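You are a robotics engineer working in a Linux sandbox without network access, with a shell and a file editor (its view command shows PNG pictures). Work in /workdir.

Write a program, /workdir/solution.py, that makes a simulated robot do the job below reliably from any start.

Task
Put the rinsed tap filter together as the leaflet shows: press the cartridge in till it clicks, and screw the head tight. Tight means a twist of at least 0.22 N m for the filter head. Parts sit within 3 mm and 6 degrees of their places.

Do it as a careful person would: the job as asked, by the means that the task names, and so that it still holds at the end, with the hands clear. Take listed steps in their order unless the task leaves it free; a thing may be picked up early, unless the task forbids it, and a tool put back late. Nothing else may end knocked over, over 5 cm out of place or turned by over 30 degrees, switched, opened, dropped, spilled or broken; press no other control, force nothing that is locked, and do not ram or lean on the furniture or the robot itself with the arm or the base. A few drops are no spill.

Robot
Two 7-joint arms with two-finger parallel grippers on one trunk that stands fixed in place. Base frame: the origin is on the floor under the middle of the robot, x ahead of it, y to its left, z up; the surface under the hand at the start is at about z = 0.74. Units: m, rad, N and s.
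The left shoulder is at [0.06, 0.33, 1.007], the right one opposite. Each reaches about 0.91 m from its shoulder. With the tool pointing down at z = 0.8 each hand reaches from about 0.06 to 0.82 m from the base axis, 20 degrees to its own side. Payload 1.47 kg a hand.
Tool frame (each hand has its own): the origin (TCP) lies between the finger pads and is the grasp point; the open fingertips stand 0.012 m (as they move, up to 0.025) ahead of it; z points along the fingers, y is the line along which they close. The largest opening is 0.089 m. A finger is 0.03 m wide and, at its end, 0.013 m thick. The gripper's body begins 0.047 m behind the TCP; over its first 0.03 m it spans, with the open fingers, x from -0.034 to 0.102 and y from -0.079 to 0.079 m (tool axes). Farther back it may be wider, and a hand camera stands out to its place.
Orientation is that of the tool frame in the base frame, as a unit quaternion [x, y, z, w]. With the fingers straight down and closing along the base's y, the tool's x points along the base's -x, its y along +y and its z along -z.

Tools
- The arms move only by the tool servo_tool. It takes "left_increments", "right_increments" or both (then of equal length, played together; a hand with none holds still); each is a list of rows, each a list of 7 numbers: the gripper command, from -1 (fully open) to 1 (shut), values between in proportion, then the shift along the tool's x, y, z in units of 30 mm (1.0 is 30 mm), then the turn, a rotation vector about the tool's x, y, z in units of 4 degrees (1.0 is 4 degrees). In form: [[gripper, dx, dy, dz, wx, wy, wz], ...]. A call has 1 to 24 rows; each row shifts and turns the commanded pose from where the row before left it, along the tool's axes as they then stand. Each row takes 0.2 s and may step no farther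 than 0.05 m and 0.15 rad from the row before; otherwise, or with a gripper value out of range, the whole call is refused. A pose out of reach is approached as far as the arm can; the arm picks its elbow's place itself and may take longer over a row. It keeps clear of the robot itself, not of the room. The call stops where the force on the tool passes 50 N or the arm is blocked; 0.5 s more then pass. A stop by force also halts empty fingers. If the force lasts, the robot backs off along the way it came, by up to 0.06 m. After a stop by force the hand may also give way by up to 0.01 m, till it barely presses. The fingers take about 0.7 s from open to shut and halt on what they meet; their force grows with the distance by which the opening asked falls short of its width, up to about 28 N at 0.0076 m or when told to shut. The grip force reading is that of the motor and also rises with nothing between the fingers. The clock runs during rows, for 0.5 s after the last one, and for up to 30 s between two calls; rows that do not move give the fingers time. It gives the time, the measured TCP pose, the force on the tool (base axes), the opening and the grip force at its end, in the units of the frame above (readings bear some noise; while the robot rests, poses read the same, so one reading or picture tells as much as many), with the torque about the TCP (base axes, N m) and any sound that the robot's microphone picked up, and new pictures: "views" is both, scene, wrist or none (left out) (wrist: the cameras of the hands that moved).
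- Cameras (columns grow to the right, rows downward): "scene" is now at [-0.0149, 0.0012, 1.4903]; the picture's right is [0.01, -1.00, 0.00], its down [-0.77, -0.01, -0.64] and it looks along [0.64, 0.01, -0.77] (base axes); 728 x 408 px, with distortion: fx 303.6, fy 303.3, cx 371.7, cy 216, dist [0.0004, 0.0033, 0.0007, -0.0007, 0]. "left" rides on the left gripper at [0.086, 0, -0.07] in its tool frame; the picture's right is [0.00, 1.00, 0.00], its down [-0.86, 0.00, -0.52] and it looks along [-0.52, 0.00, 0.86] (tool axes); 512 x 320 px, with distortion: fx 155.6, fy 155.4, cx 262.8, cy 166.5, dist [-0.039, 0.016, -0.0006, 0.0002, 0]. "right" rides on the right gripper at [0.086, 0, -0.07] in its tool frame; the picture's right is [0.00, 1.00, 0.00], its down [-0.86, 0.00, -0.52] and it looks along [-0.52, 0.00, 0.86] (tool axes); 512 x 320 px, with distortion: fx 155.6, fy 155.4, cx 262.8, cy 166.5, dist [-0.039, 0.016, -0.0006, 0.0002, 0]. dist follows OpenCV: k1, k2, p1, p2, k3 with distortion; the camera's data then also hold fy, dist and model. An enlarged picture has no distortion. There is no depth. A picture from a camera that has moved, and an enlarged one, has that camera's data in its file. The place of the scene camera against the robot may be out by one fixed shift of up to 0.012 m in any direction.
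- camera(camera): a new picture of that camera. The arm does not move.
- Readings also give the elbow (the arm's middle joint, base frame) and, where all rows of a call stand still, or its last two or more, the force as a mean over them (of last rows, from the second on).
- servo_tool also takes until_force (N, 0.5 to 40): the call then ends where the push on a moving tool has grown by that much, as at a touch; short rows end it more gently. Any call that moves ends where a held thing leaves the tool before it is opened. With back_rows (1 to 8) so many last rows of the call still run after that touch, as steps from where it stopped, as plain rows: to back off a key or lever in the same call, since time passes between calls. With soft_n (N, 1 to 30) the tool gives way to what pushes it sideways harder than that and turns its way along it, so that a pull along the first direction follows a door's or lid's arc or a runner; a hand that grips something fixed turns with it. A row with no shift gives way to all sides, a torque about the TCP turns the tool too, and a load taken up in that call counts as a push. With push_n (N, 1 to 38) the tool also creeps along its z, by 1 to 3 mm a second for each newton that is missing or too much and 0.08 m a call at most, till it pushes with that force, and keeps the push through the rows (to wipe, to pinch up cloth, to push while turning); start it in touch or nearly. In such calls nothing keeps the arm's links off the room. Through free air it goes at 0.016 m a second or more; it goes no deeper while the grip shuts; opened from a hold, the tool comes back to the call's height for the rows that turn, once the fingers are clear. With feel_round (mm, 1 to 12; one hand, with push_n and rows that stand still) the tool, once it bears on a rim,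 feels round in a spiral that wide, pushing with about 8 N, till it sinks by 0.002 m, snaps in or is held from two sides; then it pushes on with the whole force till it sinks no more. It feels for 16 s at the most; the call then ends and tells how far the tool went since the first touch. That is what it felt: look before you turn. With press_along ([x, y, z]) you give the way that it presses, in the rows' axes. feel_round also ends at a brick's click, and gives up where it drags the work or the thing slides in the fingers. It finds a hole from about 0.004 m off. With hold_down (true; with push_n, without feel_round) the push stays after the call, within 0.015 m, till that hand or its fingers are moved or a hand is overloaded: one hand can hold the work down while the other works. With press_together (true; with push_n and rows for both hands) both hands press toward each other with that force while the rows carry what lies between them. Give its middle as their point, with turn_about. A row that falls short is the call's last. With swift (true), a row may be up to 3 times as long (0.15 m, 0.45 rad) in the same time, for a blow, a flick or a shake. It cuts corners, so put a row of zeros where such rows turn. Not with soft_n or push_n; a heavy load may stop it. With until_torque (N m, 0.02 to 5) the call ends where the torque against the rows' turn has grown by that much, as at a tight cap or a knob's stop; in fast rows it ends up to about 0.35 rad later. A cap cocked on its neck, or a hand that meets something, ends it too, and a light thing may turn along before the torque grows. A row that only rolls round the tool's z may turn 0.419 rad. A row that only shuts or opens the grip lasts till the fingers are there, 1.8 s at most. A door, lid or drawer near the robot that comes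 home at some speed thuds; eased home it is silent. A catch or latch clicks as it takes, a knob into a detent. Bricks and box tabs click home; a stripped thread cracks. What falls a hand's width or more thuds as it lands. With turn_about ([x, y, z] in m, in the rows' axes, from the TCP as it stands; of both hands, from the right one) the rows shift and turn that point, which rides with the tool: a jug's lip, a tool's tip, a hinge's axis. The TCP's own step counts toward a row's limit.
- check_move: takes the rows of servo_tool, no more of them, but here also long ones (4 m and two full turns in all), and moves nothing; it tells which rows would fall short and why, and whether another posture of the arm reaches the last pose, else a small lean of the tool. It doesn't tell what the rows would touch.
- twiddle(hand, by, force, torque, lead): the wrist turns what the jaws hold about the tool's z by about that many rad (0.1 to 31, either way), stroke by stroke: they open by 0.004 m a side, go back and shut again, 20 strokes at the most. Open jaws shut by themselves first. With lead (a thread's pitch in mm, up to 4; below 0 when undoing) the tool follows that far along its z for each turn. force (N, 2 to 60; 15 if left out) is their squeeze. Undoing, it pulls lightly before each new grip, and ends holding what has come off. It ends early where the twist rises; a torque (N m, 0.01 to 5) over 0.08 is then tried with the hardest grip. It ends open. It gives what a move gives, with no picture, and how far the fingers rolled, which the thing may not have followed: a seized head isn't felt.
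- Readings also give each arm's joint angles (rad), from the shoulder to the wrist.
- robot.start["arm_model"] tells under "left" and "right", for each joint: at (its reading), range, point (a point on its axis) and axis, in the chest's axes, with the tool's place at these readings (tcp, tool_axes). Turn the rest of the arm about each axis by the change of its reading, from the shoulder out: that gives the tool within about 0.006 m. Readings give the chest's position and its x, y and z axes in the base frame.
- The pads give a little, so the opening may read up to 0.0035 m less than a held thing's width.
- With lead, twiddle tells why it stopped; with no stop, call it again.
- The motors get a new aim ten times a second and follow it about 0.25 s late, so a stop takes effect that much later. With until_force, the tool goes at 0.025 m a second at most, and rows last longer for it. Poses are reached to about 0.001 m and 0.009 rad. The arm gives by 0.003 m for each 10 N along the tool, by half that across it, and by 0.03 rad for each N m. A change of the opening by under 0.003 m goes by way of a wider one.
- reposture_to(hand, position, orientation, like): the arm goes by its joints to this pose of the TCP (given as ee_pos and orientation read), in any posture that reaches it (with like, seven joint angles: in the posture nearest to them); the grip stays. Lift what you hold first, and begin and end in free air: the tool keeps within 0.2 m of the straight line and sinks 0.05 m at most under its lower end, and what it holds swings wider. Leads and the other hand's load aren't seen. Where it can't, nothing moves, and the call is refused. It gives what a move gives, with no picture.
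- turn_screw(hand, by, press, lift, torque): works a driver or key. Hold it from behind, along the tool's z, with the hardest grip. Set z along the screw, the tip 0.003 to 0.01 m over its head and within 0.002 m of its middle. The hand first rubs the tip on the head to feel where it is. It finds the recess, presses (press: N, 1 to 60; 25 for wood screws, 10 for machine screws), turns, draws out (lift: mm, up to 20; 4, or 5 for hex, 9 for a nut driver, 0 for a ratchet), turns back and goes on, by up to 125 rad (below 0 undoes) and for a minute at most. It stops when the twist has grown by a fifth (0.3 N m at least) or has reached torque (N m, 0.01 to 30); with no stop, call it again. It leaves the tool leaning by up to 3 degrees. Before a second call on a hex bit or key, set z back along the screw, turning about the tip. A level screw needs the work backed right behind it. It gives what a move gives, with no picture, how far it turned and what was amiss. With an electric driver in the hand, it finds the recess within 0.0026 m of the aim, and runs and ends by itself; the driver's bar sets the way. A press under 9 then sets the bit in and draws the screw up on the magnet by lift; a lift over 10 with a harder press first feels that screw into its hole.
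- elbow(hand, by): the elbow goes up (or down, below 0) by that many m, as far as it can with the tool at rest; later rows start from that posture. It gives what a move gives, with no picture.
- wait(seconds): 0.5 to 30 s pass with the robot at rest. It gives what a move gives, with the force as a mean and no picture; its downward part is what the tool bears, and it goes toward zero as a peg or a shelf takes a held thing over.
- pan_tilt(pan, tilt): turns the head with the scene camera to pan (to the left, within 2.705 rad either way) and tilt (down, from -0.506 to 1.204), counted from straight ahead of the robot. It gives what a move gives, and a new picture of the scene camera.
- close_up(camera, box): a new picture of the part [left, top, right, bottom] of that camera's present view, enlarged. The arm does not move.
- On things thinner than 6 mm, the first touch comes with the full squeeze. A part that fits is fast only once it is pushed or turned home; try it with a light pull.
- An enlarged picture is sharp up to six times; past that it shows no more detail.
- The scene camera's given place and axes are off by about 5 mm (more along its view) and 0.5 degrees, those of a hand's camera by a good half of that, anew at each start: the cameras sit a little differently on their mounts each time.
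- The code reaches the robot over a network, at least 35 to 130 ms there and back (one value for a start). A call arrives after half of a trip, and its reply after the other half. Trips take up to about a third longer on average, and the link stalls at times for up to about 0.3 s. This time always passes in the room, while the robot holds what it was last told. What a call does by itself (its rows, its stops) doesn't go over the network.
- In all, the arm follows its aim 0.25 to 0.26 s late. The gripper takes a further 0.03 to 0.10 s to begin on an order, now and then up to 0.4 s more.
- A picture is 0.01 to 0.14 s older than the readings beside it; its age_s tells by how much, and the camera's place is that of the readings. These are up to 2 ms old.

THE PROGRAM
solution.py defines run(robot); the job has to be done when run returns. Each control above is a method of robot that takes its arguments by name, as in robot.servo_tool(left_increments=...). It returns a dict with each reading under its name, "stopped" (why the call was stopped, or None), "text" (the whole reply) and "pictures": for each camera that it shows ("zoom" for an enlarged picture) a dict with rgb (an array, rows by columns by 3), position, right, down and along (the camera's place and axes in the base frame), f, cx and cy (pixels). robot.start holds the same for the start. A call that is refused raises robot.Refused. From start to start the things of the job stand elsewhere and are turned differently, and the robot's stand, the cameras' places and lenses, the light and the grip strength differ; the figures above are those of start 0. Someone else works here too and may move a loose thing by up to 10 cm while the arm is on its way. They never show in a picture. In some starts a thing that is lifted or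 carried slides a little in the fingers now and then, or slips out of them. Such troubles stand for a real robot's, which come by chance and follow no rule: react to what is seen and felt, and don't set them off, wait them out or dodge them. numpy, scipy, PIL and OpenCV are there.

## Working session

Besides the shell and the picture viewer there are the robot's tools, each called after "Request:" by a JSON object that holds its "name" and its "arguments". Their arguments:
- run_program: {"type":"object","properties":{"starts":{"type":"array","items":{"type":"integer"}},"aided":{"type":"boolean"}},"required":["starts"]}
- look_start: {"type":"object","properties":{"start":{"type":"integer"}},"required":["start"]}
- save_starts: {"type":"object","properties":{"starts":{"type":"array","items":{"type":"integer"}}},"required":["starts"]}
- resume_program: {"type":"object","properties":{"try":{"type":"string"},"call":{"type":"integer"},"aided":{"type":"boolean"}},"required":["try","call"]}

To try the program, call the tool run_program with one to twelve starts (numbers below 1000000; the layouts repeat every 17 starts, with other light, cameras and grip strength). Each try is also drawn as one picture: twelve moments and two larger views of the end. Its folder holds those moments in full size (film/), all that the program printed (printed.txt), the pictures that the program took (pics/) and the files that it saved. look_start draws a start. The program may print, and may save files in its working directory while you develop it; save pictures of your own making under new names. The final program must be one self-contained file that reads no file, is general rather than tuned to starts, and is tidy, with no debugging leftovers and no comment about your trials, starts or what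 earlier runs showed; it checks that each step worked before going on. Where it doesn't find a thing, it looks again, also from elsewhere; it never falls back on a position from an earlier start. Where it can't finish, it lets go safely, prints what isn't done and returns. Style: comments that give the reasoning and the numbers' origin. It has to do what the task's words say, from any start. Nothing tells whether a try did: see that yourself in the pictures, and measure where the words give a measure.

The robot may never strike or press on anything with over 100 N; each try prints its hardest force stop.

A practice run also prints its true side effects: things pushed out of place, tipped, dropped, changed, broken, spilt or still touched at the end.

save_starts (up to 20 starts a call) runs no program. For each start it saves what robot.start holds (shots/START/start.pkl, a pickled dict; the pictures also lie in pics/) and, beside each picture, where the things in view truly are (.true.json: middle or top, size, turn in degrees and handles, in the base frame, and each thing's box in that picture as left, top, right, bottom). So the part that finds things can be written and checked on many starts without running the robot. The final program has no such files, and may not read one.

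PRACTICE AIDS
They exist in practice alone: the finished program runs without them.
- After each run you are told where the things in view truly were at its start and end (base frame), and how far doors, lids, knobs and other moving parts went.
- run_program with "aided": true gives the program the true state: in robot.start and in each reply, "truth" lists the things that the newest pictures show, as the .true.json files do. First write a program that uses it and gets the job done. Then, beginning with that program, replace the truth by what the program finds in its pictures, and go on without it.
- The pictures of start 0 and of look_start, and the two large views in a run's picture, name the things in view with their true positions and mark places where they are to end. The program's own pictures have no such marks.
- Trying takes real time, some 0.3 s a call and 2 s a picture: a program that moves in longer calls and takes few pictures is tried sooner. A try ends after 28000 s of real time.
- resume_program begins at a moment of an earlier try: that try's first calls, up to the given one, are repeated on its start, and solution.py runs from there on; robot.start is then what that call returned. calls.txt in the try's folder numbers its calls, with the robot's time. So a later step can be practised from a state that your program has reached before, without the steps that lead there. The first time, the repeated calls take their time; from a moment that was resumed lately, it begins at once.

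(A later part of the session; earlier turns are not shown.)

Request:
{"name": "run_program", "arguments": {"starts": [0,1,2,3], "aided": true}}

```text
start 0: the program ran to its end; ended at 495 s after 260 calls; force stops 0; side effects: none; picture: runs/030_start0/film.png
truly, at the start (base frame, m): mesh sleeve middle [0.702, -0.074, 0.759], turned -92.0 degrees; sealing ring middle [0.51, -0.18, 0.76], turned -90.0 degrees; filter cartridge middle [0.526, 0.173, 0.755], turned -1.0 degrees; filter head middle [0.642, -0.208, 0.778], turned 6.0 degrees; filter bowl middle [0.555, -0.06, 0.782], turned -90.0 degrees; steel plate middle [0.555, -0.06, 0.751], turned -90.0 degrees
truly, at the end (base frame, m): mesh sleeve middle [0.555, -0.061, 0.792], turned 9.0 degrees; sealing ring middle [0.554, -0.06, 0.802], turned -92.0 degrees; filter cartridge middle [0.555, -0.06, 0.798], turned 50.0 degrees; filter head middle [0.555, -0.06, 0.832], turned 20.0 degrees
. ]
[194 332s]   settle miss[-0.1 -0.2  0. ] rot[0.1 0.  0.1] F[0.1 0.6 0. ]
[195 334s]   feel True z821.2 miss[0.2 0.8 1.6] rot[0.1 0.1 0. ] F[ 0.  -0.5 -0.3]
[203 345s] INSPECT right [0.87, 0.87, 0.92, 0.91] rise -0.3 square True ring mid[554.7 -59.7 801.2] tilt0.8  ERR[ 0.7  0.3 -0.8] truetilt 0 top off [-0.5  0. ]
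[205 350s] spot head True [0.91] head mid[ 643.1 -208.6  777.3] tilt0.7  ERR[ 1.1 -0.6 -0.7] truetilt 0
[205 350s] GRASP head right [ 643.2 -208.6  786.5] lean 1 q[0.2 0.6 0.  1.7 0.  0.8 0. ]
[209 356s] examine right [0.88] head mid[ 642.7 -207.4  777. ] tilt0.1  ERR[ 0.7  0.6 -1. ] truetilt 0 | from bowl [  87.6 -147.7  -54. ]
[211 360s]   feel False z789.2 miss[-0.4 -1.2  0. ] rot[ 0.2 -0.2  0.2] F[ 0.6 -0.1  0.1]
[216 364s]   settle miss[ 0.3  0.3 -0.3] rot[-0.2  0.3 -0.1] F[1.  0.4 1.1]
[217 365s]   feel False z787.4 miss[ 0.2 -0.3  1.2] rot[-0.2 -0.2 -0.1] F[ 0.9 -0.3  0.4]
[218 367s] took head 56.800000000000004 27.7
[219 368s] DELIVER fit right [555.5 -59.8 841.5] lean 0 q[ 0.5  0.5  0.   1.8 -0.   0.9 -0. ]
[222 373s] hold [0.83] foot [-0.3 -0.2 39.8] axis [0.4 0.5] moved [0.1 0.3 1.8] 0.2  ERR[ 1.1  1.  -2.8] truetilt 0 open 0.057 27.7
[223 374s]   settle miss[-0.1 -0.  -0.3] rot[-0.1  0.   0.1] F[-0.6 -0.5 -0.5]
[224 376s]   feel False z857.0 miss[ 0.5 -1.5 -0.3] rot[ 0.1 -0.   0.1] F[-0.1 -0.1 -1. ]
[228 379s]   settle miss[-0.  -0.3 -0.2] rot[0.1 0.1 0.1] F[-0.3 -0.2 -0.5]
[229 380s]   feel True z847.3 miss[ 0.2 -0.5  6. ] rot[ 0.1 -0.2 -0. ] F[1. 0. 1.]
[237 391s] INSPECT right [0.92, 0.92, 0.83, 0.83] rise 5.2 square True head mid[555.  -60.1 836.2] tilt0.3  ERR[-0.   0.9 -1.8] truetilt 0 top off [-0.1 -0.5]
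[241 399s]   feel False z849.3 miss[0.4 0.1 0.9] rot[0.2 0.1 0. ] F[ 0.7 -0.1  0.2]
[241 399s]   settle miss[0.4 0.1 0.9] rot[0.2 0.1 0. ] F[ 0.7 -0.1  0.2]
[242 399s]   feel False z845.0 miss[-0.7  0.3 -0.4] rot[0.2 0.1 0. ] F[ 0.8  0.7 -0.5]
[243 468s]    !! twiddle fingers rolled: 18.186
[243 468s]    !! twiddle stopped: the twist at the wrist rose to the torque asked for
[249 476s]   settle miss[0.6 0.1 0.2] rot[-0.   0.5 -0.3] F[-0.2 -0.7  0.6]
[251 479s]    !! servo_tool stopped in row 5 (right hand): the torque grew by the amount asked; the commanded pose is now the measured one
[259 490s] INSPECT right [0.93, 0.93, 0.88, 0.88] rise -0.5 square True head mid[555.5 -59.5 830.5] tilt0.2  ERR[ 0.5  0.5 -1.5] truetilt 0 top off [0.4 0.2]
The filter is together, the cartridge clicked in and the head tight.
[260 495s] END

start 1: the program ran to its end; ended at 518 s after 279 calls; force stops 0; side effects: none; picture: runs/030_start1/film.png
truly, at the start (base frame, m): mesh sleeve middle [0.599, 0.181, 0.759], turned -179.0 degrees; sealing ring middle [0.61, -0.18, 0.76], turned -90.0 degrees; filter cartridge middle [0.519, -0.17, 0.781], turned 2.0 degrees; filter head middle [0.524, 0.041, 0.774], turned 141.0 degrees; filter bowl middle [0.655, -0.06, 0.782], turned -90.0 degrees; steel plate middle [0.655, -0.06, 0.751], turned -90.0 degrees
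truly, at the end (base frame, m): mesh sleeve middle [0.655, -0.06, 0.792], turned -41.0 degrees; sealing ring middle [0.655, -0.06, 0.802], turned -67.0 degrees; filter cartridge middle [0.655, -0.06, 0.798], turned -12.0 degrees; filter head middle [0.655, -0.06, 0.832], turned 89.0 degrees
[213 354s]   settle miss[ 0.3  0.  -0.3] rot[-0.  -0.1  0. ] F[-0.3  0.7  0.3]
[214 356s]   feel False z854.8 miss[-0.7  0.3  0.9] rot[-0.  -0.1  0. ] F[ 0.1  0.1 -0.8]
[219 360s]   settle miss[-0.2 -0.7  0.8] rot[ 0.1 -0.1  0. ] F[ 0.2 -0.3 -0.3]
[220 361s]   feel True z849.7 miss[-0.  -0.9 11.8] rot[-0.1  0.   0. ] F[-0.2 -0.6 -0.4]
[226 366s]   settle miss[ 0.8 -1.   0.3] rot[ 0.1 -0.1  0. ] F[ 0.2 -0.1  0. ]
[227 367s]   feel True z849.7 miss[ 0.5 -0.6 11.8] rot[-0.1  0.   0. ] F[-0.4 -0.6  0.6]
[229 369s]   settle miss[-0.2  0.1  0.1] rot[-0.1  0.   0. ] F[ 0.8 -0.6 -0.2]
[230 370s]   feel True z849.0 miss[-0.5  0.1 11.1] rot[-0.1  0.   0. ] F[-0.1 -0.7 -0.7]
[235 374s]   settle miss[ 0.2  0.2 -0.8] rot[-0.1  0.   0. ] F[-0.3  0.2 -0.2]
[236 376s]   feel True z849.7 miss[ 0.5 -0.7 11.8] rot[-0.1  0.   0. ] F[ 0.2 -0.7  0.4]
Trying again: the head caught on its way in.
[238 378s] DELIVER fit right [654.5 -60.8 839.9] lean 1 q[0.4 0.7 0.  1.3 0.  1.  0.4]
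[241 380s] hold [0.78] foot [ 0.5 -0.7 37.2] axis [ 1.  -0.5] moved [0.7 0.4 0.5] 0.9  ERR[-0.4  1.2 -1.4] truetilt 1 open 0.056 26.0
[246 385s]   settle miss[-0.   0.2  0.4] rot[-0.4 -0.2  0.2] F[ 0.1 -0.6 -1.2]
[247 387s]   feel False z852.9 miss[-0.3  0.7 -1.5] rot[ 0.1 -0.1  0.2] F[ 0.7  0.1 -0.6]
[249 389s]   settle miss[-0.2 -0.1 -0.1] rot[-0.  -0.1  0.2] F[ 0.   0.2 -0.1]
[250 390s]   feel True z845.5 miss[ 0.3 -0.1  7.1] rot[-0.  -0.1  0.1] F[ 0.5 -0.2  0.3]
[258 401s] INSPECT right [0.96, 0.96, 0.89, 0.89] rise 5.8 square True head mid[654.2 -59.3 836.6] tilt0.2  ERR[-0.8  0.7 -1.4] truetilt 0 top off [-0.6 -0. ]
[262 410s]   feel False z847.9 miss[ 0.4 -0.2 -0.9] rot[-0.2 -0.2  0.1] F[ 0.1 -0.5 -0.4]
[262 410s]   settle miss[ 0.4 -0.2 -0.9] rot[-0.2 -0.2  0.1] F[ 0.1 -0.5 -0.4]
[263 411s]   feel False z846.5 miss[-0.5 -0.2  0.7] rot[-0.1  0.4  0.1] F[-0.3  0.1 -0.6]
[264 474s]    !! twiddle fingers rolled: 18.85
[265 494s]    !! twiddle fingers rolled: 0.14
[265 494s]    !! twiddle stopped: the twist at the wrist rose to the torque asked for
[268 497s]   settle miss[ 0.3 -0.4 -0.2] rot[0.1 0.1 0.1] F[ 0.7 -0.4  0. ]
[270 501s]    !! servo_tool stopped in row 4 (right hand): the torque grew by the amount asked; the commanded pose is now the measured one
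[278 511s] INSPECT right [0.94, 0.94, 0.88, 0.89] rise -0.7 square True head mid[654.6 -59.3 830.1] tilt0.3  ERR[-0.4  0.7 -1.9] truetilt 0 top off [-0.2 -0. ]
The filter is together, the cartridge clicked in and the head tight.
[279 517s] END

start 2: the program ran to its end; ended at 573 s after 336 calls; force stops 0; side effects: none; picture: runs/030_start2/film.png
truly, at the start (base frame, m): mesh sleeve middle [0.567, 0.072, 0.786], turned 73.0 degrees; sealing ring middle [0.56, -0.13, 0.76], turned -90.0 degrees; filter cartridge middle [0.76, -0.051, 0.755], turned -91.0 degrees; filter head middle [0.469, -0.011, 0.773], turned 66.0 degrees; filter bowl middle [0.605, -0.01, 0.782], turned -90.0 degrees; steel plate middle [0.605, -0.01, 0.751], turned -90.0 degrees
truly, at the end (base frame, m): mesh sleeve middle [0.605, -0.011, 0.792], turned 64.0 degrees; sealing ring middle [0.605, -0.011, 0.802], turned -78.0 degrees; filter cartridge middle [0.605, -0.01, 0.798], turned -52.0 degrees; filter head middle [0.605, -0.01, 0.832], turned 30.0 degrees
  0.4]
[274 401s]   feel True z822.0 miss[0.6 0.1 2.9] rot[-0.2  0.3  0. ] F[-0.4 -0.7  0.5]
[282 412s] INSPECT right [0.94, 0.93, 0.91, 0.91] rise 0.1 square True ring mid[605.9  -9.8 801.8] tilt0.4  ERR[ 0.9  0.2 -0.2] truetilt 0 top off [0.2 0.1]
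[284 417s] spot head True [0.86] head mid[466.  -11.2 772.4] tilt11.9  ERR[-3.  -0.2 -0.6] truetilt 12
[284 417s] GRASP head right [464.1 -11.3 781.4] lean 12 q[ 0.7  0.4  0.   2.2 -0.3  0.4  0.1]
[288 424s] examine right [0.92] head mid[470.  -10.8 771.7] tilt11.7  ERR[ 1.   0.2 -1.3] truetilt 12 | from bowl [-130.2   -0.7  -58.9]
[290 428s]   feel False z783.9 miss[-1.4  1.6  0.2] rot[ 0.2 -0.  -0.3] F[ 0.6  1.  -0.7]
[291 429s]   settle miss[-0.3  0.2  0. ] rot[-0.3  0.  -0.2] F[-0.6  0.2 -1. ]
[292 429s]   feel False z780.6 miss[-0.3  0.3 -0.1] rot[ 0.1 -0.   0.3] F[-0.2  0.7 -0.3]
[293 431s] took head 56.800000000000004 25.5
[294 432s] DELIVER fit right [605.6  -9.6 840.4] lean 0 q[0.5 0.7 0.  1.5 0.  1.  0.1]
[297 437s] hold [0.82] foot [ 0.5  0.8 35.6] axis [ 0.3 -0.4] moved [ 0.6  0.3 -1.1] 0.3  ERR[ 1.1 -0.5 -0.5] truetilt 1 open 0.057 25.4
[300 440s]   settle miss[-0.1 -0.  -0.3] rot[-0.2 -0.   0.2] F[-0.2  0.5 -0.2]
[301 442s]   feel False z853.2 miss[-0.2  0.4 -0.2] rot[ 0.4  0.  -0.2] F[-0.4  0.4 -0.2]
[306 446s]   settle miss[0.1 0.2 0.5] rot[-0.3  0.1 -0.2] F[-0.1  0.  -0.7]
[307 447s]   feel True z845.6 miss[0.7 0.5 8.2] rot[-0.1 -0.1  0.2] F[-0.1 -0.2  0.7]
[315 459s] INSPECT right [0.95, 0.95, 0.89, 0.88] rise 6.0 square True head mid[605.9  -9.7 837.2] tilt0.3  ERR[ 0.9  0.3 -0.8] truetilt 0 top off [0.2 0.1]
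[319 467s]   feel False z848.9 miss[-0.1  1.2 -0.5] rot[-0.4  0.2  0.3] F[-0.4 -0.1  0.5]
[320 468s]   settle miss[-0.2 -0.4 -0.7] rot[-0.1 -0.   0. ] F[ 0.  -0.6 -0.3]
[321 469s]   feel False z846.4 miss[-0.2 -0.5  0. ] rot[-0.1 -0.   0. ] F[ 0.8  0.1 -0.6]
[322 531s]    !! twiddle fingers rolled: 18.675
[323 551s]    !! twiddle fingers rolled: 0.209
[323 551s]    !! twiddle stopped: the twist at the wrist rose to the torque asked for
[325 553s]   settle miss[-0.  -0.6 -0.5] rot[ 0.3 -0.1  0.1] F[ 0.2 -0.2 -0.3]
[327 557s]    !! servo_tool stopped in row 6 (right hand): the torque grew by the amount asked; the commanded pose is now the measured one
[335 568s] INSPECT right [0.95, 0.95, 0.83, 0.82] rise -0.1 square True head mid[605.9  -9.7 831.1] tilt0.5  ERR[ 0.9  0.3 -0.9] truetilt 0 top off [0.3 0. ]
The filter is together, the cartridge clicked in and the head tight.
[336 573s] END

start 3: the program ran to its end; ended at 404 s after 210 calls; force stops 0; side effects: none; picture: runs/030_start3/film.png
truly, at the start (base frame, m): mesh sleeve middle [0.462, 0.182, 0.786], turned 161.0 degrees; sealing ring middle [0.51, -0.08, 0.76], turned -90.0 degrees; filter cartridge middle [0.661, 0.01, 0.791], turned 138.0 degrees; filter head middle [0.416, -0.039, 0.768], turned -60.0 degrees; filter bowl middle [0.555, 0.04, 0.782], turned -90.0 degrees; steel plate middle [0.555, 0.04, 0.751], turned -90.0 degrees
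truly, at the end (base frame, m): mesh sleeve middle [0.555, 0.04, 0.792], turned 144.0 degrees; sealing ring middle [0.555, 0.04, 0.802], turned -81.0 degrees; filter cartridge middle [0.555, 0.04, 0.798], turned 131.0 degrees; filter head middle [0.555, 0.04, 0.832], turned -87.0 degrees
 0.3  0.1 -0.4]
[146 231s]   feel True z821.1 miss[-0.4 -0.5  2.2] rot[-0.   0.1 -0.1] F[-0.1  0.7  1.4]
[154 242s] INSPECT right [0.91, 0.91, 0.94, 0.94] rise 0.7 square True ring mid[553.3  39.1 802.7] tilt0.4  ERR[-0.7 -0.9  0.7] truetilt 0 top off [-0.8 -0.4]
[156 247s] spot head True [0.85] head mid[412.3 -39.3 767.7] tilt0.5  ERR[-3.7 -0.3 -0.3] truetilt 0
[156 247s] GRASP head right [412.2 -39.4 776.9] lean 1 q[ 0.7  0.3  0.   2.3  0.   0.5 -0. ]
[160 254s] examine right [0.9] head mid[415.2 -39.9 767.3] tilt0.2  ERR[-0.8 -0.9 -0.7] truetilt 0 | from bowl [-138.9  -79.3  -64.2]
[162 257s]   feel False z781.1 miss[0.5 0.2 1.6] rot[-0.4 -0.   0.1] F[0.7 0.4 0.1]
[162 257s]   settle miss[0.5 0.2 1.6] rot[-0.4 -0.   0.1] F[0.7 0.4 0.1]
[163 258s]   feel False z776.7 miss[-0.5 -0.8  0.2] rot[ 0.2  0.4 -0.5] F[-0.2 -0.4 -1. ]
[164 260s] took head 55.800000000000004 27.2
[165 261s] DELIVER fit right [553.7  38.8 840.9] lean 0 q[0.6 0.6 0.  1.5 0.  1.  0.1]
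[168 266s] hold [0.87] foot [ 0.6  0.1 37.2] axis [-0.1 -0.3] moved [-0.2  0.3  0.2] 0.1  ERR[-1.4 -1.1 -0.9] truetilt 0 open 0.056 27.9
[173 270s]   settle miss[ 0.2  0.6 -0.5] rot[-0.  -0.   0.2] F[ 0.1  0.2 -0.5]
[174 272s]   feel False z855.7 miss[-0.4 -1.6  0.5] rot[-0.  -0.   0.2] F[-0.4 -0.5  0. ]
[179 276s]   settle miss[-0.6  0.2  0.5] rot[-0.  -0.   0.2] F[-0.5  0.9 -1.2]
[180 278s]   feel True z846.8 miss[-0.5 -0.   7.6] rot[-0.1 -0.1  0.2] F[ 0.1 -0.8  0.2]
[188 288s] INSPECT right [0.97, 0.96, 0.88, 0.88] rise 6.1 square True head mid[553.9  39.3 837.6] tilt0.4  ERR[-1.1 -0.7 -0.4] truetilt 0 top off [-0.1 -0.4]
[192 296s]   feel False z849.6 miss[ 0.4 -0.6 -0.2] rot[0.3 0.1 0. ] F[-0.2  0.5 -0.2]
[194 297s]   settle miss[-0.3  0.3  0.4] rot[ 0.1 -0.3 -0.3] F[ 0.4 -0.5 -0.7]
[195 298s]   feel False z847.3 miss[0.2 0.8 0.5] rot[-0.3  0.1  0.1] F[-0.2  0.   0.6]
[196 362s]    !! twiddle fingers rolled: 18.675
[197 382s]    !! twiddle fingers rolled: 0.192
[197 382s]    !! twiddle stopped: the twist at the wrist rose to the torque asked for
[199 385s]   settle miss[ 0.  -0.1 -0.3] rot[ 0.1  0.1 -0.1] F[ 0.6  0.  -0.1]
[201 388s]    !! servo_tool stopped in row 5 (right hand): the torque grew by the amount asked; the commanded pose is now the measured one
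[209 398s] INSPECT right [0.92, 0.92, 0.83, 0.83] rise -0.2 square True head mid[554.1  39.5 831.3] tilt0.4  ERR[-0.9 -0.5 -0.7] truetilt 0 top off [ 0.2 -0.1]
The filter is together, the cartridge clicked in and the head tight.
[210 404s] END
```

```bash
cd /workdir && ls && wc -l src/*.py debug.py && cat build.sh && cat src/g_job.py
```

```text
G.pkl
__pycache__
base.py
build.sh
cont.py
debug.py
dev.py
dims.py
dims2.py
mont.py
p12.py
p13.py
p14.py
p15.py
pics
probe1.py
probe10.py
probe11.py
probe2.py
probe3.py
probe4.py
probe5.py
probe6.py
probe7.py
probe8.py
probe9.py
resume.py
runs
shots
solution.py
src
start0
t1.py
t2.py
t3.py
t4.py
t5.py
t6.py
util.py
  114 src/a_geometry.py
  142 src/b_shapes.py
  194 src/c_vision.py
  196 src/d_search.py
  202 src/e_arm.py
  225 src/f_plan.py
  417 src/g_job.py
   92 debug.py
 1582 total
#!/bin/bash
cd /workdir
if [ "$1" = final ]; then cat src/[a-z]_*.py > solution.py; else cat src/[a-z]_*.py debug.py > solution.py; fi
python3 -m py_compile solution.py && wc -l solution.py
# ---------------------------------------------------------------- the job

PARTS = (CARTRIDGE, SLEEVE, RING, HEAD)     # in the leaflet's order
SURE = 0.5          # true fits score 0.6 to 0.95, false ones under 0.4
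TOUCH = 4           # N; well over the force readings' noise of 1 N
LIGHT = 2           # N; more would tilt the ring in the fingers
# Heights over its seat at which a part is lined up anew: just before it meets the spigot; the
# cartridge's shoulder and the bowl's rim; the rim.
CHECKPOINTS = {CARTRIDGE: (18,), SLEEVE: (78, 62), RING: (18,), HEAD: (14,)}
THREAD = 6 * MM     # the head rests this high over its seat before it is turned
ENGAGED = 8 * MM    # any lower, and the cartridge's catch or the head's thread may have taken
PITCH = 2           # mm, measured
TIGHT = 0.22        # N m, given


class Job:
    def __init__(self, robot):
        self.link = Link(robot)
        self.arms = [Arm(self.link, 'right'), Arm(self.link, 'left')]
        self.bench = self.planner = None
        self.scene_tint, self.scene_shift, self.whole_scene = np.ones(3), np.zeros(3), None
        self.catches = 0                # how often the present part has landed on an edge
        self.fast = {SLEEVE, RING}      # the parts that need no pressing or turning (any more)

    # ---- moving about

    def reposture(self, arm):
        pose = arm.parking
        self.link.call('reposture_to', hand=arm.side, position=pose[:3, 3].tolist(),
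                       orientation=Rotation.from_matrix(pose[:3, :3]).as_quat().tolist(),
                       like=arm.chain.solve(pose[None])[0][0].tolist())

    def park(self, arm):
        pose = arm.parking
        if np.linalg.norm(arm.pose[:3, 3] - pose[:3, 3]) > 0.02:
            arm.move(*self.planner.route(arm, pose))
            if np.abs(arm.read('joint angles') - arm.chain.solve(pose[None])[0][0]).max() > 0.5:
                self.reposture(arm)     # the servo has let the elbow wander

    def travel(self, arm, pose):
        for other in self.arms:
            if other is not arm:
                self.park(other)
        arm.move(*self.planner.route(arm, pose))

    # ---- looking

    def scene(self, enlarged=True):
        if enlarged:
            work = grid([0.3, 0.9], [-0.4, 0.4], [TABLE, TABLE + 0.1])
            picture = self.link.close_up('scene', self.whole_scene, work)
        else:
            picture = self.link.call('camera', camera='scene')['pictures']['scene']
        view = View(picture, self.scene_tint)
        view.eye += self.scene_shift
        return view

    def find_bench(self):
        """Finds the plate, the bowl and the leaflet, turning the head if need be."""
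        for pan in (0, 0.35, -0.35):
            self.whole_scene = View(self.link.call('pan_tilt', pan=pan, tilt=0.9)['pictures']['scene'])
            # The cameras have colour casts. The table fills most of the picture, and its red is
            # 0.8 of that of a grey as bright in green and blue; the grey plate is better still.
            table = self.whole_scene.colour_at(grid(np.linspace(0.4, 0.8, 20), np.linspace(-0.45, 0.45, 40), [TABLE]))
            self.scene_tint = table / table[1] / (0.8, 1, 1)
            bench = Bench(self.scene())
            if bench.sure > 0.25:
                grey = self.whole_scene.colour_at(bench.plate_points())
                self.scene_tint = grey / grey[1]
                self.bench, self.planner = bench, Planner(bench, self.arms)
                return
        raise GiveUp('the plate with the bowl, or the leaflet, is not to be seen')

    def spot(self, view, shape):
        """Looks for a loose part in a view, first where it was last. Notes it and tells if it is there."""
        bench, blockers = self.bench, view.blockers
        view.blockers = blockers + bench.bodies([shape])
        last = bench.parts.get(shape)
        body, sure = confirm(view, last) if last else (None, 0)
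        if sure < SURE + 0.1:
            body, sure = search(shape, view, bench)
        view.blockers = blockers
        if sure > SURE:
            bench.parts[shape] = body if bench.is_on_bowl(body) else bench.rested(body, view.eye)
        return sure > SURE

    def survey(self):
        """Looks for all loose parts from the robot's head; returns those that are seen."""
        for arm in self.arms:
            self.park(arm)
        view = self.scene()
        seen = [shape for shape in PARTS if shape not in self.bench.fitted and self.spot(view, shape)]
        if RING in seen and self.bench.rails is None:
            for _ in range(3):      # each moves the other a little
                self.bench.put_rails_under(self.bench.parts[RING])
                self.bench.parts[RING] = self.bench.rested(self.bench.parts[RING], view.eye)
        return seen

    def locate(self, shape):
        """Finds a part: from the head, then with the hands' cameras from all round the bowl."""
        if shape in self.survey() or self.spot(self.scene(enlarged=False), shape):
            return
        for offset in ((0, 0), (0.12, -0.1), (-0.15, -0.2), (0.12, 0.1), (-0.15, 0.2)):
            point = self.bench.bowl.foot + (*offset, 0)
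            arm = min(self.arms, key=lambda a: np.linalg.norm(a.chain.shoulder - point))
            self.travel(arm, self.planner.viewpoint(arm, point, distance=0.3))
            if self.spot(arm.look(), shape):
                return
        raise GiveUp(f'the {shape.name} is nowhere to be seen')

    def calibrate(self, arm):
        """Measures the bowl from five sides. That also shows how the camera sits on the hand, and
        is done by each arm for itself, since their readings differ by a millimetre or two."""
        bowl, views = self.bench.bowl, []
        for roll, distance, aside in ((-130, 0.2, 0), (-60, 0.21, 20), (0, 0.28, 0), (60, 0.21, -20), (130, 0.2, 0)):
            self.travel(arm, self.planner.viewpoint(arm, bowl.at(0.04), roll, distance, aside))
            view = arm.look(bowl.middle, 0.06 if views else 0.08)
            view.blockers += list(self.bench.parts.values())
            if not views:
                shifts = grid(*[np.arange(-30, 31, 2) * MM] * 2, [0])
                bowl = bowl.shifted(shifts[np.argmax(likeness(view, bowl, shifts))])
            views.append(view)
        grey = np.median([view.colour_at(self.bench.plate_points()) for view in views], axis=0)
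        bowl, quality, error = fit(bowl, views, (8, 6, 4, 3, 1.5, 1), ((10 * MM, 10 * MM, 2 * MM), 0.001), mount=True)
        if quality < 0.5:
            raise Setback('the bowl is not where it seemed to be')
        arm.bowl, arm.mount_error, arm.tint = Body(BOWL, bowl.foot), error, grey / grey[1]

    def examine(self, arm, body):
        """A close look at a part that should be near the given place. Returns it, or None."""
        shape = body.shape
        view = arm.look(body.middle, 0.07)
        view.blockers += self.bench.bodies([shape])
        near = np.arange(-12, 13, 3) * MM
        ends = [body, body.reversed()] if not shape.two_way and abs(body.axis[2]) < 0.7 else [body]
        seen, sure = best_of(view, [(end, grid(near, near, near[::2])) for end in ends])
        if sure < SURE + 0.1:
            seen, sure = max((seen, sure), search(shape, view, self.bench), key=lambda f: f[1])
        return seen if sure > SURE else None

    def check_hold(self, arm):
        """Measures how the part sits in the fingers, and tells whether it could. Between flat pads
        it can only slide along them and pivot about the line of closing."""
        pose = arm.pose
        expected = arm.held.moved(pose)
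        view = arm.look(expected.middle, 0.055)
        body, sure = confirm(view, expected)
        if sure < SURE + 0.25:
            shifts = grid(np.arange(-15, 16, 3) * MM, [0], np.arange(-15, 25, 3) * MM) @ pose[:3, :3].T
            grip = pose[:3, 3] + pose[:3, 2] * (fingertip(arm.opening) - 5 * MM)
            guesses = [(expected.moved(about(grip, rot(pose[:3, 1] * math.radians(a)))), shifts) for a in range(-90, 91, 10)]
            other, other_sure = best_of(view, guesses)
            if other_sure > max(sure, SURE + 0.1):
                body, sure = other, other_sure
        if sure > SURE:
            arm.held = facing(body.moved(np.linalg.inv(pose)))
        return sure > SURE

    def inspect(self, arm, shape):
        """Measures a part that is on the filter, from two sides since one picture is vague in
        depth. Returns how high its top stands over its place, and whether it is square on."""
        bench, home = self.bench, Body(shape, arm.bowl.at(SEAT[shape]))
        last, views = bench.parts.pop(shape), []
        top = Body(shape, last.middle - UP * shape.length / 2).at(shape.length)
        for roll in (50, -50):
            self.travel(arm, self.planner.viewpoint(arm, top, roll, 0.18))
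            views.append(arm.look(top - 0.01 * UP, 0.05))
            views[-1].blockers += bench.bodies()
        near = np.arange(-4, 5, 2) * MM
        guesses = [(body, grid(near, near, near)) for body in (last, *bench.on_bowl(shape))]
        fits = [fit(body, views, (4, 2.5, 1.5, 1), trust=(4 * MM, 0.1))[:2]
                for body, _ in (best_of(view, guesses, 2) for view in views) if body]
        body, quality = max(fits, key=lambda f: f[1], default=(None, 0))
        if quality < SURE:
            raise Setback(f'the {shape.name} is not on the filter')
        body = bench.parts[shape] = body.reversed() if shape.two_way and body.axis[2] < 0 else body
        # The long parts are held upright by the bowl, which hides too much of them to judge by.
        aside = np.linalg.norm((body.at(shape.length) - home.foot)[:2])
        square = aside < 6 * MM and angle(body.axis, UP) < 15 if shape.length > BOWL.length else (
            aside < 3 * MM and angle(body.axis, UP) < 5)
        return (body.at(shape.length) - home.at(shape.length))[2], square

    # ---- handling

    def approach(self, arm, grasp):
        """Brings the open fingers from just above a part down round it, by feel."""
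        arm.move(backed(grasp, HOVER - 0.01), pace=0.3)
        if arm.feel(backed(grasp, 3 * MM), TOUCH):
            raise Setback('the fingers met something on their way down')
        arm.settle(backed(grasp, 3 * MM), 0.7 * MM)
        arm.feel(grasp, TOUCH)

    def take(self, shape):
        """Grips a part, after a last look from just above it: it may have been moved meanwhile.
        Returns the arm."""
        bench, width = self.bench, 2 * shape.radius
        for _ in range(3):
            body = bench.parts[shape]
            arm, grasp = self.planner.grasp(body)
            arm.grip(width + SPARE)
            self.travel(arm, backed(grasp, HOVER))
            seen = body if bench.is_on_bowl(body) else self.examine(arm, body)
            if seen is None:
                raise Setback(f'the {shape.name} is not where it was')
            seen = bench.parts[shape] = seen.reversed() if shape.two_way and seen.axis @ body.axis < 0 else seen
            grasp = body.onto(seen) @ grasp
            without = [shape, BOWL] if bench.is_on_bowl(seen) else [shape]
            if (np.linalg.norm(seen.middle - body.middle) < 0.02 and angle(seen.axis, body.axis) < 15
                    and np.isfinite(self.planner.rate(arm, grasp[None], shape, without)[0])):
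                break
        else:
            raise Setback(f'the {shape.name} is not to be pinned down')
        self.approach(arm, grasp)
        if shape is RING:
            # The nearly shut fingers go on till they are 2.5 mm past it or touch what it lies on.
            # Then they shut by stages, to half their force: a hard pinch makes it ride up and tilt.
            arm.grip(width + 5 * MM)
            arm.feel(backed(grasp, -2.5 * MM - TIPS_AT[RING]), LIGHT)
            for squeeze in (-1.7, 1.6, 5):
                arm.grip(width - squeeze * MM)
        else:
            arm.grip(0)
        if abs(arm.opening - width + 1 * MM) > 3 * MM:
            raise Setback(f'the fingers missed the {shape.name}')
        arm.held = facing(seen.moved(np.linalg.inv(arm.pose)))
        return arm

    def lift(self, arm):
        """Lifts the part just taken. One that is askew on the filter is first set level, by raising
        its low side; otherwise it would wedge and carry the bowl along."""
        pose, body, height = arm.pose, arm.held.moved(arm.pose), 0.04
        if self.bench.is_on_bowl(body):
            high_side = body.foot + body.shape.radius * body.frame[:3, 0]
            pose, height = about(high_side, swing(body.axis, UP)) @ pose, self.bench.clear_of_filter(body.shape)
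            arm.move(pose, pace=0.15)
        arm.move(shifted(pose, height * UP), pace=0.5)

    def let_go(self, arm):
        """Opens the fingers round the part, notes where it is left, and backs off."""
        body = self.bench.parts[arm.held.shape] = arm.held.moved(arm.pose)
        arm.release(2 * body.shape.radius + SPARE)
        arm.move(backed(arm.pose, HOVER), pace=0.5)

    def set_down(self, arm, pose):
        """Sets the held part on the bench, by feel; 'pose' has it there."""
        if arm.feel(shifted(pose, -3 * MM * UP), LIGHT) and arm.pose[2, 3] > pose[2, 3] + 8 * MM:
            arm.move(shifted(pose, 0.04 * UP), pace=0.5)
            raise Setback(f'the {arm.held.shape.name} met something on its way down')
        self.let_go(arm)

    def put_aside(self, arm):
        """Gets rid of the held part without a drop, even if it is not known how it hangs."""
        pose = self.planner.leaving(arm)
        self.travel(arm, shifted(pose, 0.04 * UP))
        arm.feel(shifted(pose, -0.02 * UP), LIGHT)
        self.let_go(arm)

    def lower(self, arm, pose, height):
        """Lowers the held part, by feel, to a height over its seat; 'pose' has it home. The parts have
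        about 1 mm of play and the arm is no steadier than that, so one may land on an edge. It is
        then raised and tried again, each time a little further round a spiral. Tells whether it got there."""
        for _ in range(4):
            aim = shifted(pose, 0.3 * MM * math.sqrt(self.catches) * rot(2.4 * self.catches * UP)[:, 0])
            arm.settle(shifted(aim, (arm.pose[2, 3] - aim[2, 3]) * UP), 0.35 * MM, arm.held.foot)
            if not arm.feel(shifted(aim, height * UP), LIGHT) or arm.pose[2, 3] - pose[2, 3] < ENGAGED:
                return True
            self.catches += 1
            arm.move(shifted(arm.pose, 4 * MM * UP))
        return False

    def insert(self, arm, pose):
        """Puts the held part onto the filter; 'pose' has it home."""
        shape = arm.held.shape
        if not all(self.lower(arm, pose, height * MM) for height in (*CHECKPOINTS[shape], -2)):
            arm.move(shifted(pose, self.bench.clear_of_filter(shape) * UP), pace=0.3)
            raise Setback(f'the {shape.name} caught on its way in')
        if shape is CARTRIDGE:
            self.click_in(arm)
        self.let_go(arm)

    def click_in(self, arm):
        """Presses the held cartridge till it clicks. It takes about 12 N; over 25 N it slides in the fingers."""
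        for force in (15, 20, 25):
            if 'snap' not in self.link.sounds:
                arm.press(force)
        self.fast.add(CARTRIDGE)

    def deliver(self, arm):
        """Fits the held part or, if the grasp is not right for that, sets it down for a better one.
        It may slide on the way, so it is measured anew just over the place."""
        for _ in range(4):
            purpose, pose = self.planner.delivery(arm)
            if pose is None:
                break
            before = arm.held
            self.travel(arm, shifted(pose, (self.bench.clear_of_filter(before.shape) if purpose == 'fit' else 0.04) * UP))
            if not self.check_hold(arm):
                break
            if np.linalg.norm(arm.held.middle - before.middle) < 5 * MM and angle(arm.held.axis, before.axis) < 6:
                return (self.insert if purpose == 'fit' else self.set_down)(arm, pose @ arm.held.onto(before))
        self.put_aside(arm)

    def screw(self, arm, rise):
        """Turns the head down from that height over its seat, and tries whether it is tight."""
        wide = 2 * HEAD.radius + SPARE
        head = Body(HEAD, arm.bowl.at(SEAT[HEAD] + rise))
        score, grasp = self.planner.best(arm, grasps(head, 0, TIPS_AT[HEAD], 0), HEAD, [HEAD, BOWL])
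        if not np.isfinite(score):
            raise Setback('there is no room to turn the head')
        arm.grip(wide)
        self.travel(arm, backed(grasp, HOVER))
        self.approach(arm, grasp)
        for _ in range(2):      # a call lasts for nearly three turns, and the thread has a little more
            if self.link.call('twiddle', hand=arm.side, by=20, force=15, torque=1.6 * TIGHT, lead=PITCH)['stopped']:
                break
        # The proof, from a fresh grasp: within a slow turn of 17 degrees the twist has to rise.
        arm.grip(wide)
        grasp = shifted(grasp, -rise * UP)
        arm.move(grasp)
        arm.settle(grasp, 0.7 * MM)
        arm.grip(0)
        if 'torque grew' in str(arm.servo(np.tile([0, 0, 0, 0, 0, 0.02], (15, 1)), until_torque=1.4 * TIGHT)['stopped']):
            self.fast.add(HEAD)
        arm.grip(wide)
        arm.move(backed(arm.pose, HOVER), pace=0.5)

    def recover(self):
        """After a setback: an empty hand that is low down opens and backs off."""
        for arm in self.arms:
            if arm.held is None and arm.pose[2, 3] < self.bench.table + 0.15:
                arm.grip(max(arm.asked, arm.opening + SPARE))
                arm.follow([backed(arm.pose, 0.05)], 0.5)

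    def advance(self, shape):
        """Does the next thing that a part needs, wherever it is. Tells whether it is home."""
        bench = self.bench
        arm = next((a for a in self.arms if a.held), None)
        if arm is None:
            if shape not in bench.parts or not bench.is_on_bowl(bench.parts[shape]):
                self.locate(shape)
            if bench.is_on_bowl(bench.parts[shape]):
                arm = min(filter(self.planner.reaches_bowl, self.arms),
                          key=lambda a: np.linalg.norm(a.pose[:3, 3] - bench.bowl.foot))
                rise, square = self.inspect(arm, shape)
                if square and rise < 2.5 * MM and shape in self.fast:
                    return True
                # A part that may have caught hold is never lifted: the loose bowl would come along.
                if shape is HEAD and (rise < ENGAGED or square and rise < 2 * THREAD):
                    self.screw(arm, rise)
                    return False
                if shape is CARTRIDGE and rise < ENGAGED:
                    arm = self.take(shape)
                    self.click_in(arm)
                    self.let_go(arm)
                    return False
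            arm = self.take(shape)
            self.lift(arm)
        self.deliver(arm)
        return False

    def persist(self, step, *arguments, attempts=3):
        """Repeats a step, through any setbacks, till it tells that it is done."""
        for _ in range(attempts):
            try:
                if step(*arguments):
                    return True
            except Setback as why:
                print(f'Trying again: {why}.')
                with contextlib.suppress(Setback):
                    self.recover()
        return False

    def prepare(self):
        """Clears the view, finds the things, and measures the bowl with each hand."""
        for arm in self.arms:
            self.reposture(arm)
        self.find_bench()
        self.survey()
        for arm in self.arms:
            self.calibrate(arm)
            if arm is self.arms[0]:
                self.scene_shift += self.bench.anchor(arm.bowl)
                self.bench.rails = None
        return True

    def assemble(self):
        for shape in PARTS[len(self.bench.fitted):]:
            self.catches = 0
            # Two rounds do for a part that stands, four for one that lies; the rest is for mishaps.
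            if not self.persist(self.advance, shape, attempts=16):
                raise GiveUp(f'the {shape.name} would not go on')
            self.bench.fitted.append(shape)
            del self.bench.parts[shape]

    def withdraw(self, arm):
        """Leaves a hand empty and clear of the work."""
        if arm.held is not None:
            self.put_aside(arm)
        self.park(arm)
        return True

    def run(self):
        try:
            if not self.persist(self.prepare):
                raise GiveUp('the bowl could not be measured')
            self.assemble()
            print('The filter is together, the cartridge clicked in and the head tight.')
        except GiveUp as why:
            left = [shape.name for shape in PARTS if not self.bench or shape not in self.bench.fitted]
            print(f'Giving up: {why}. Not fitted: {", ".join(left)}.')
        if self.bench:
            for arm in self.arms:
                self.persist(self.withdraw, arm)


def run(robot):
    Job(robot).run()
```

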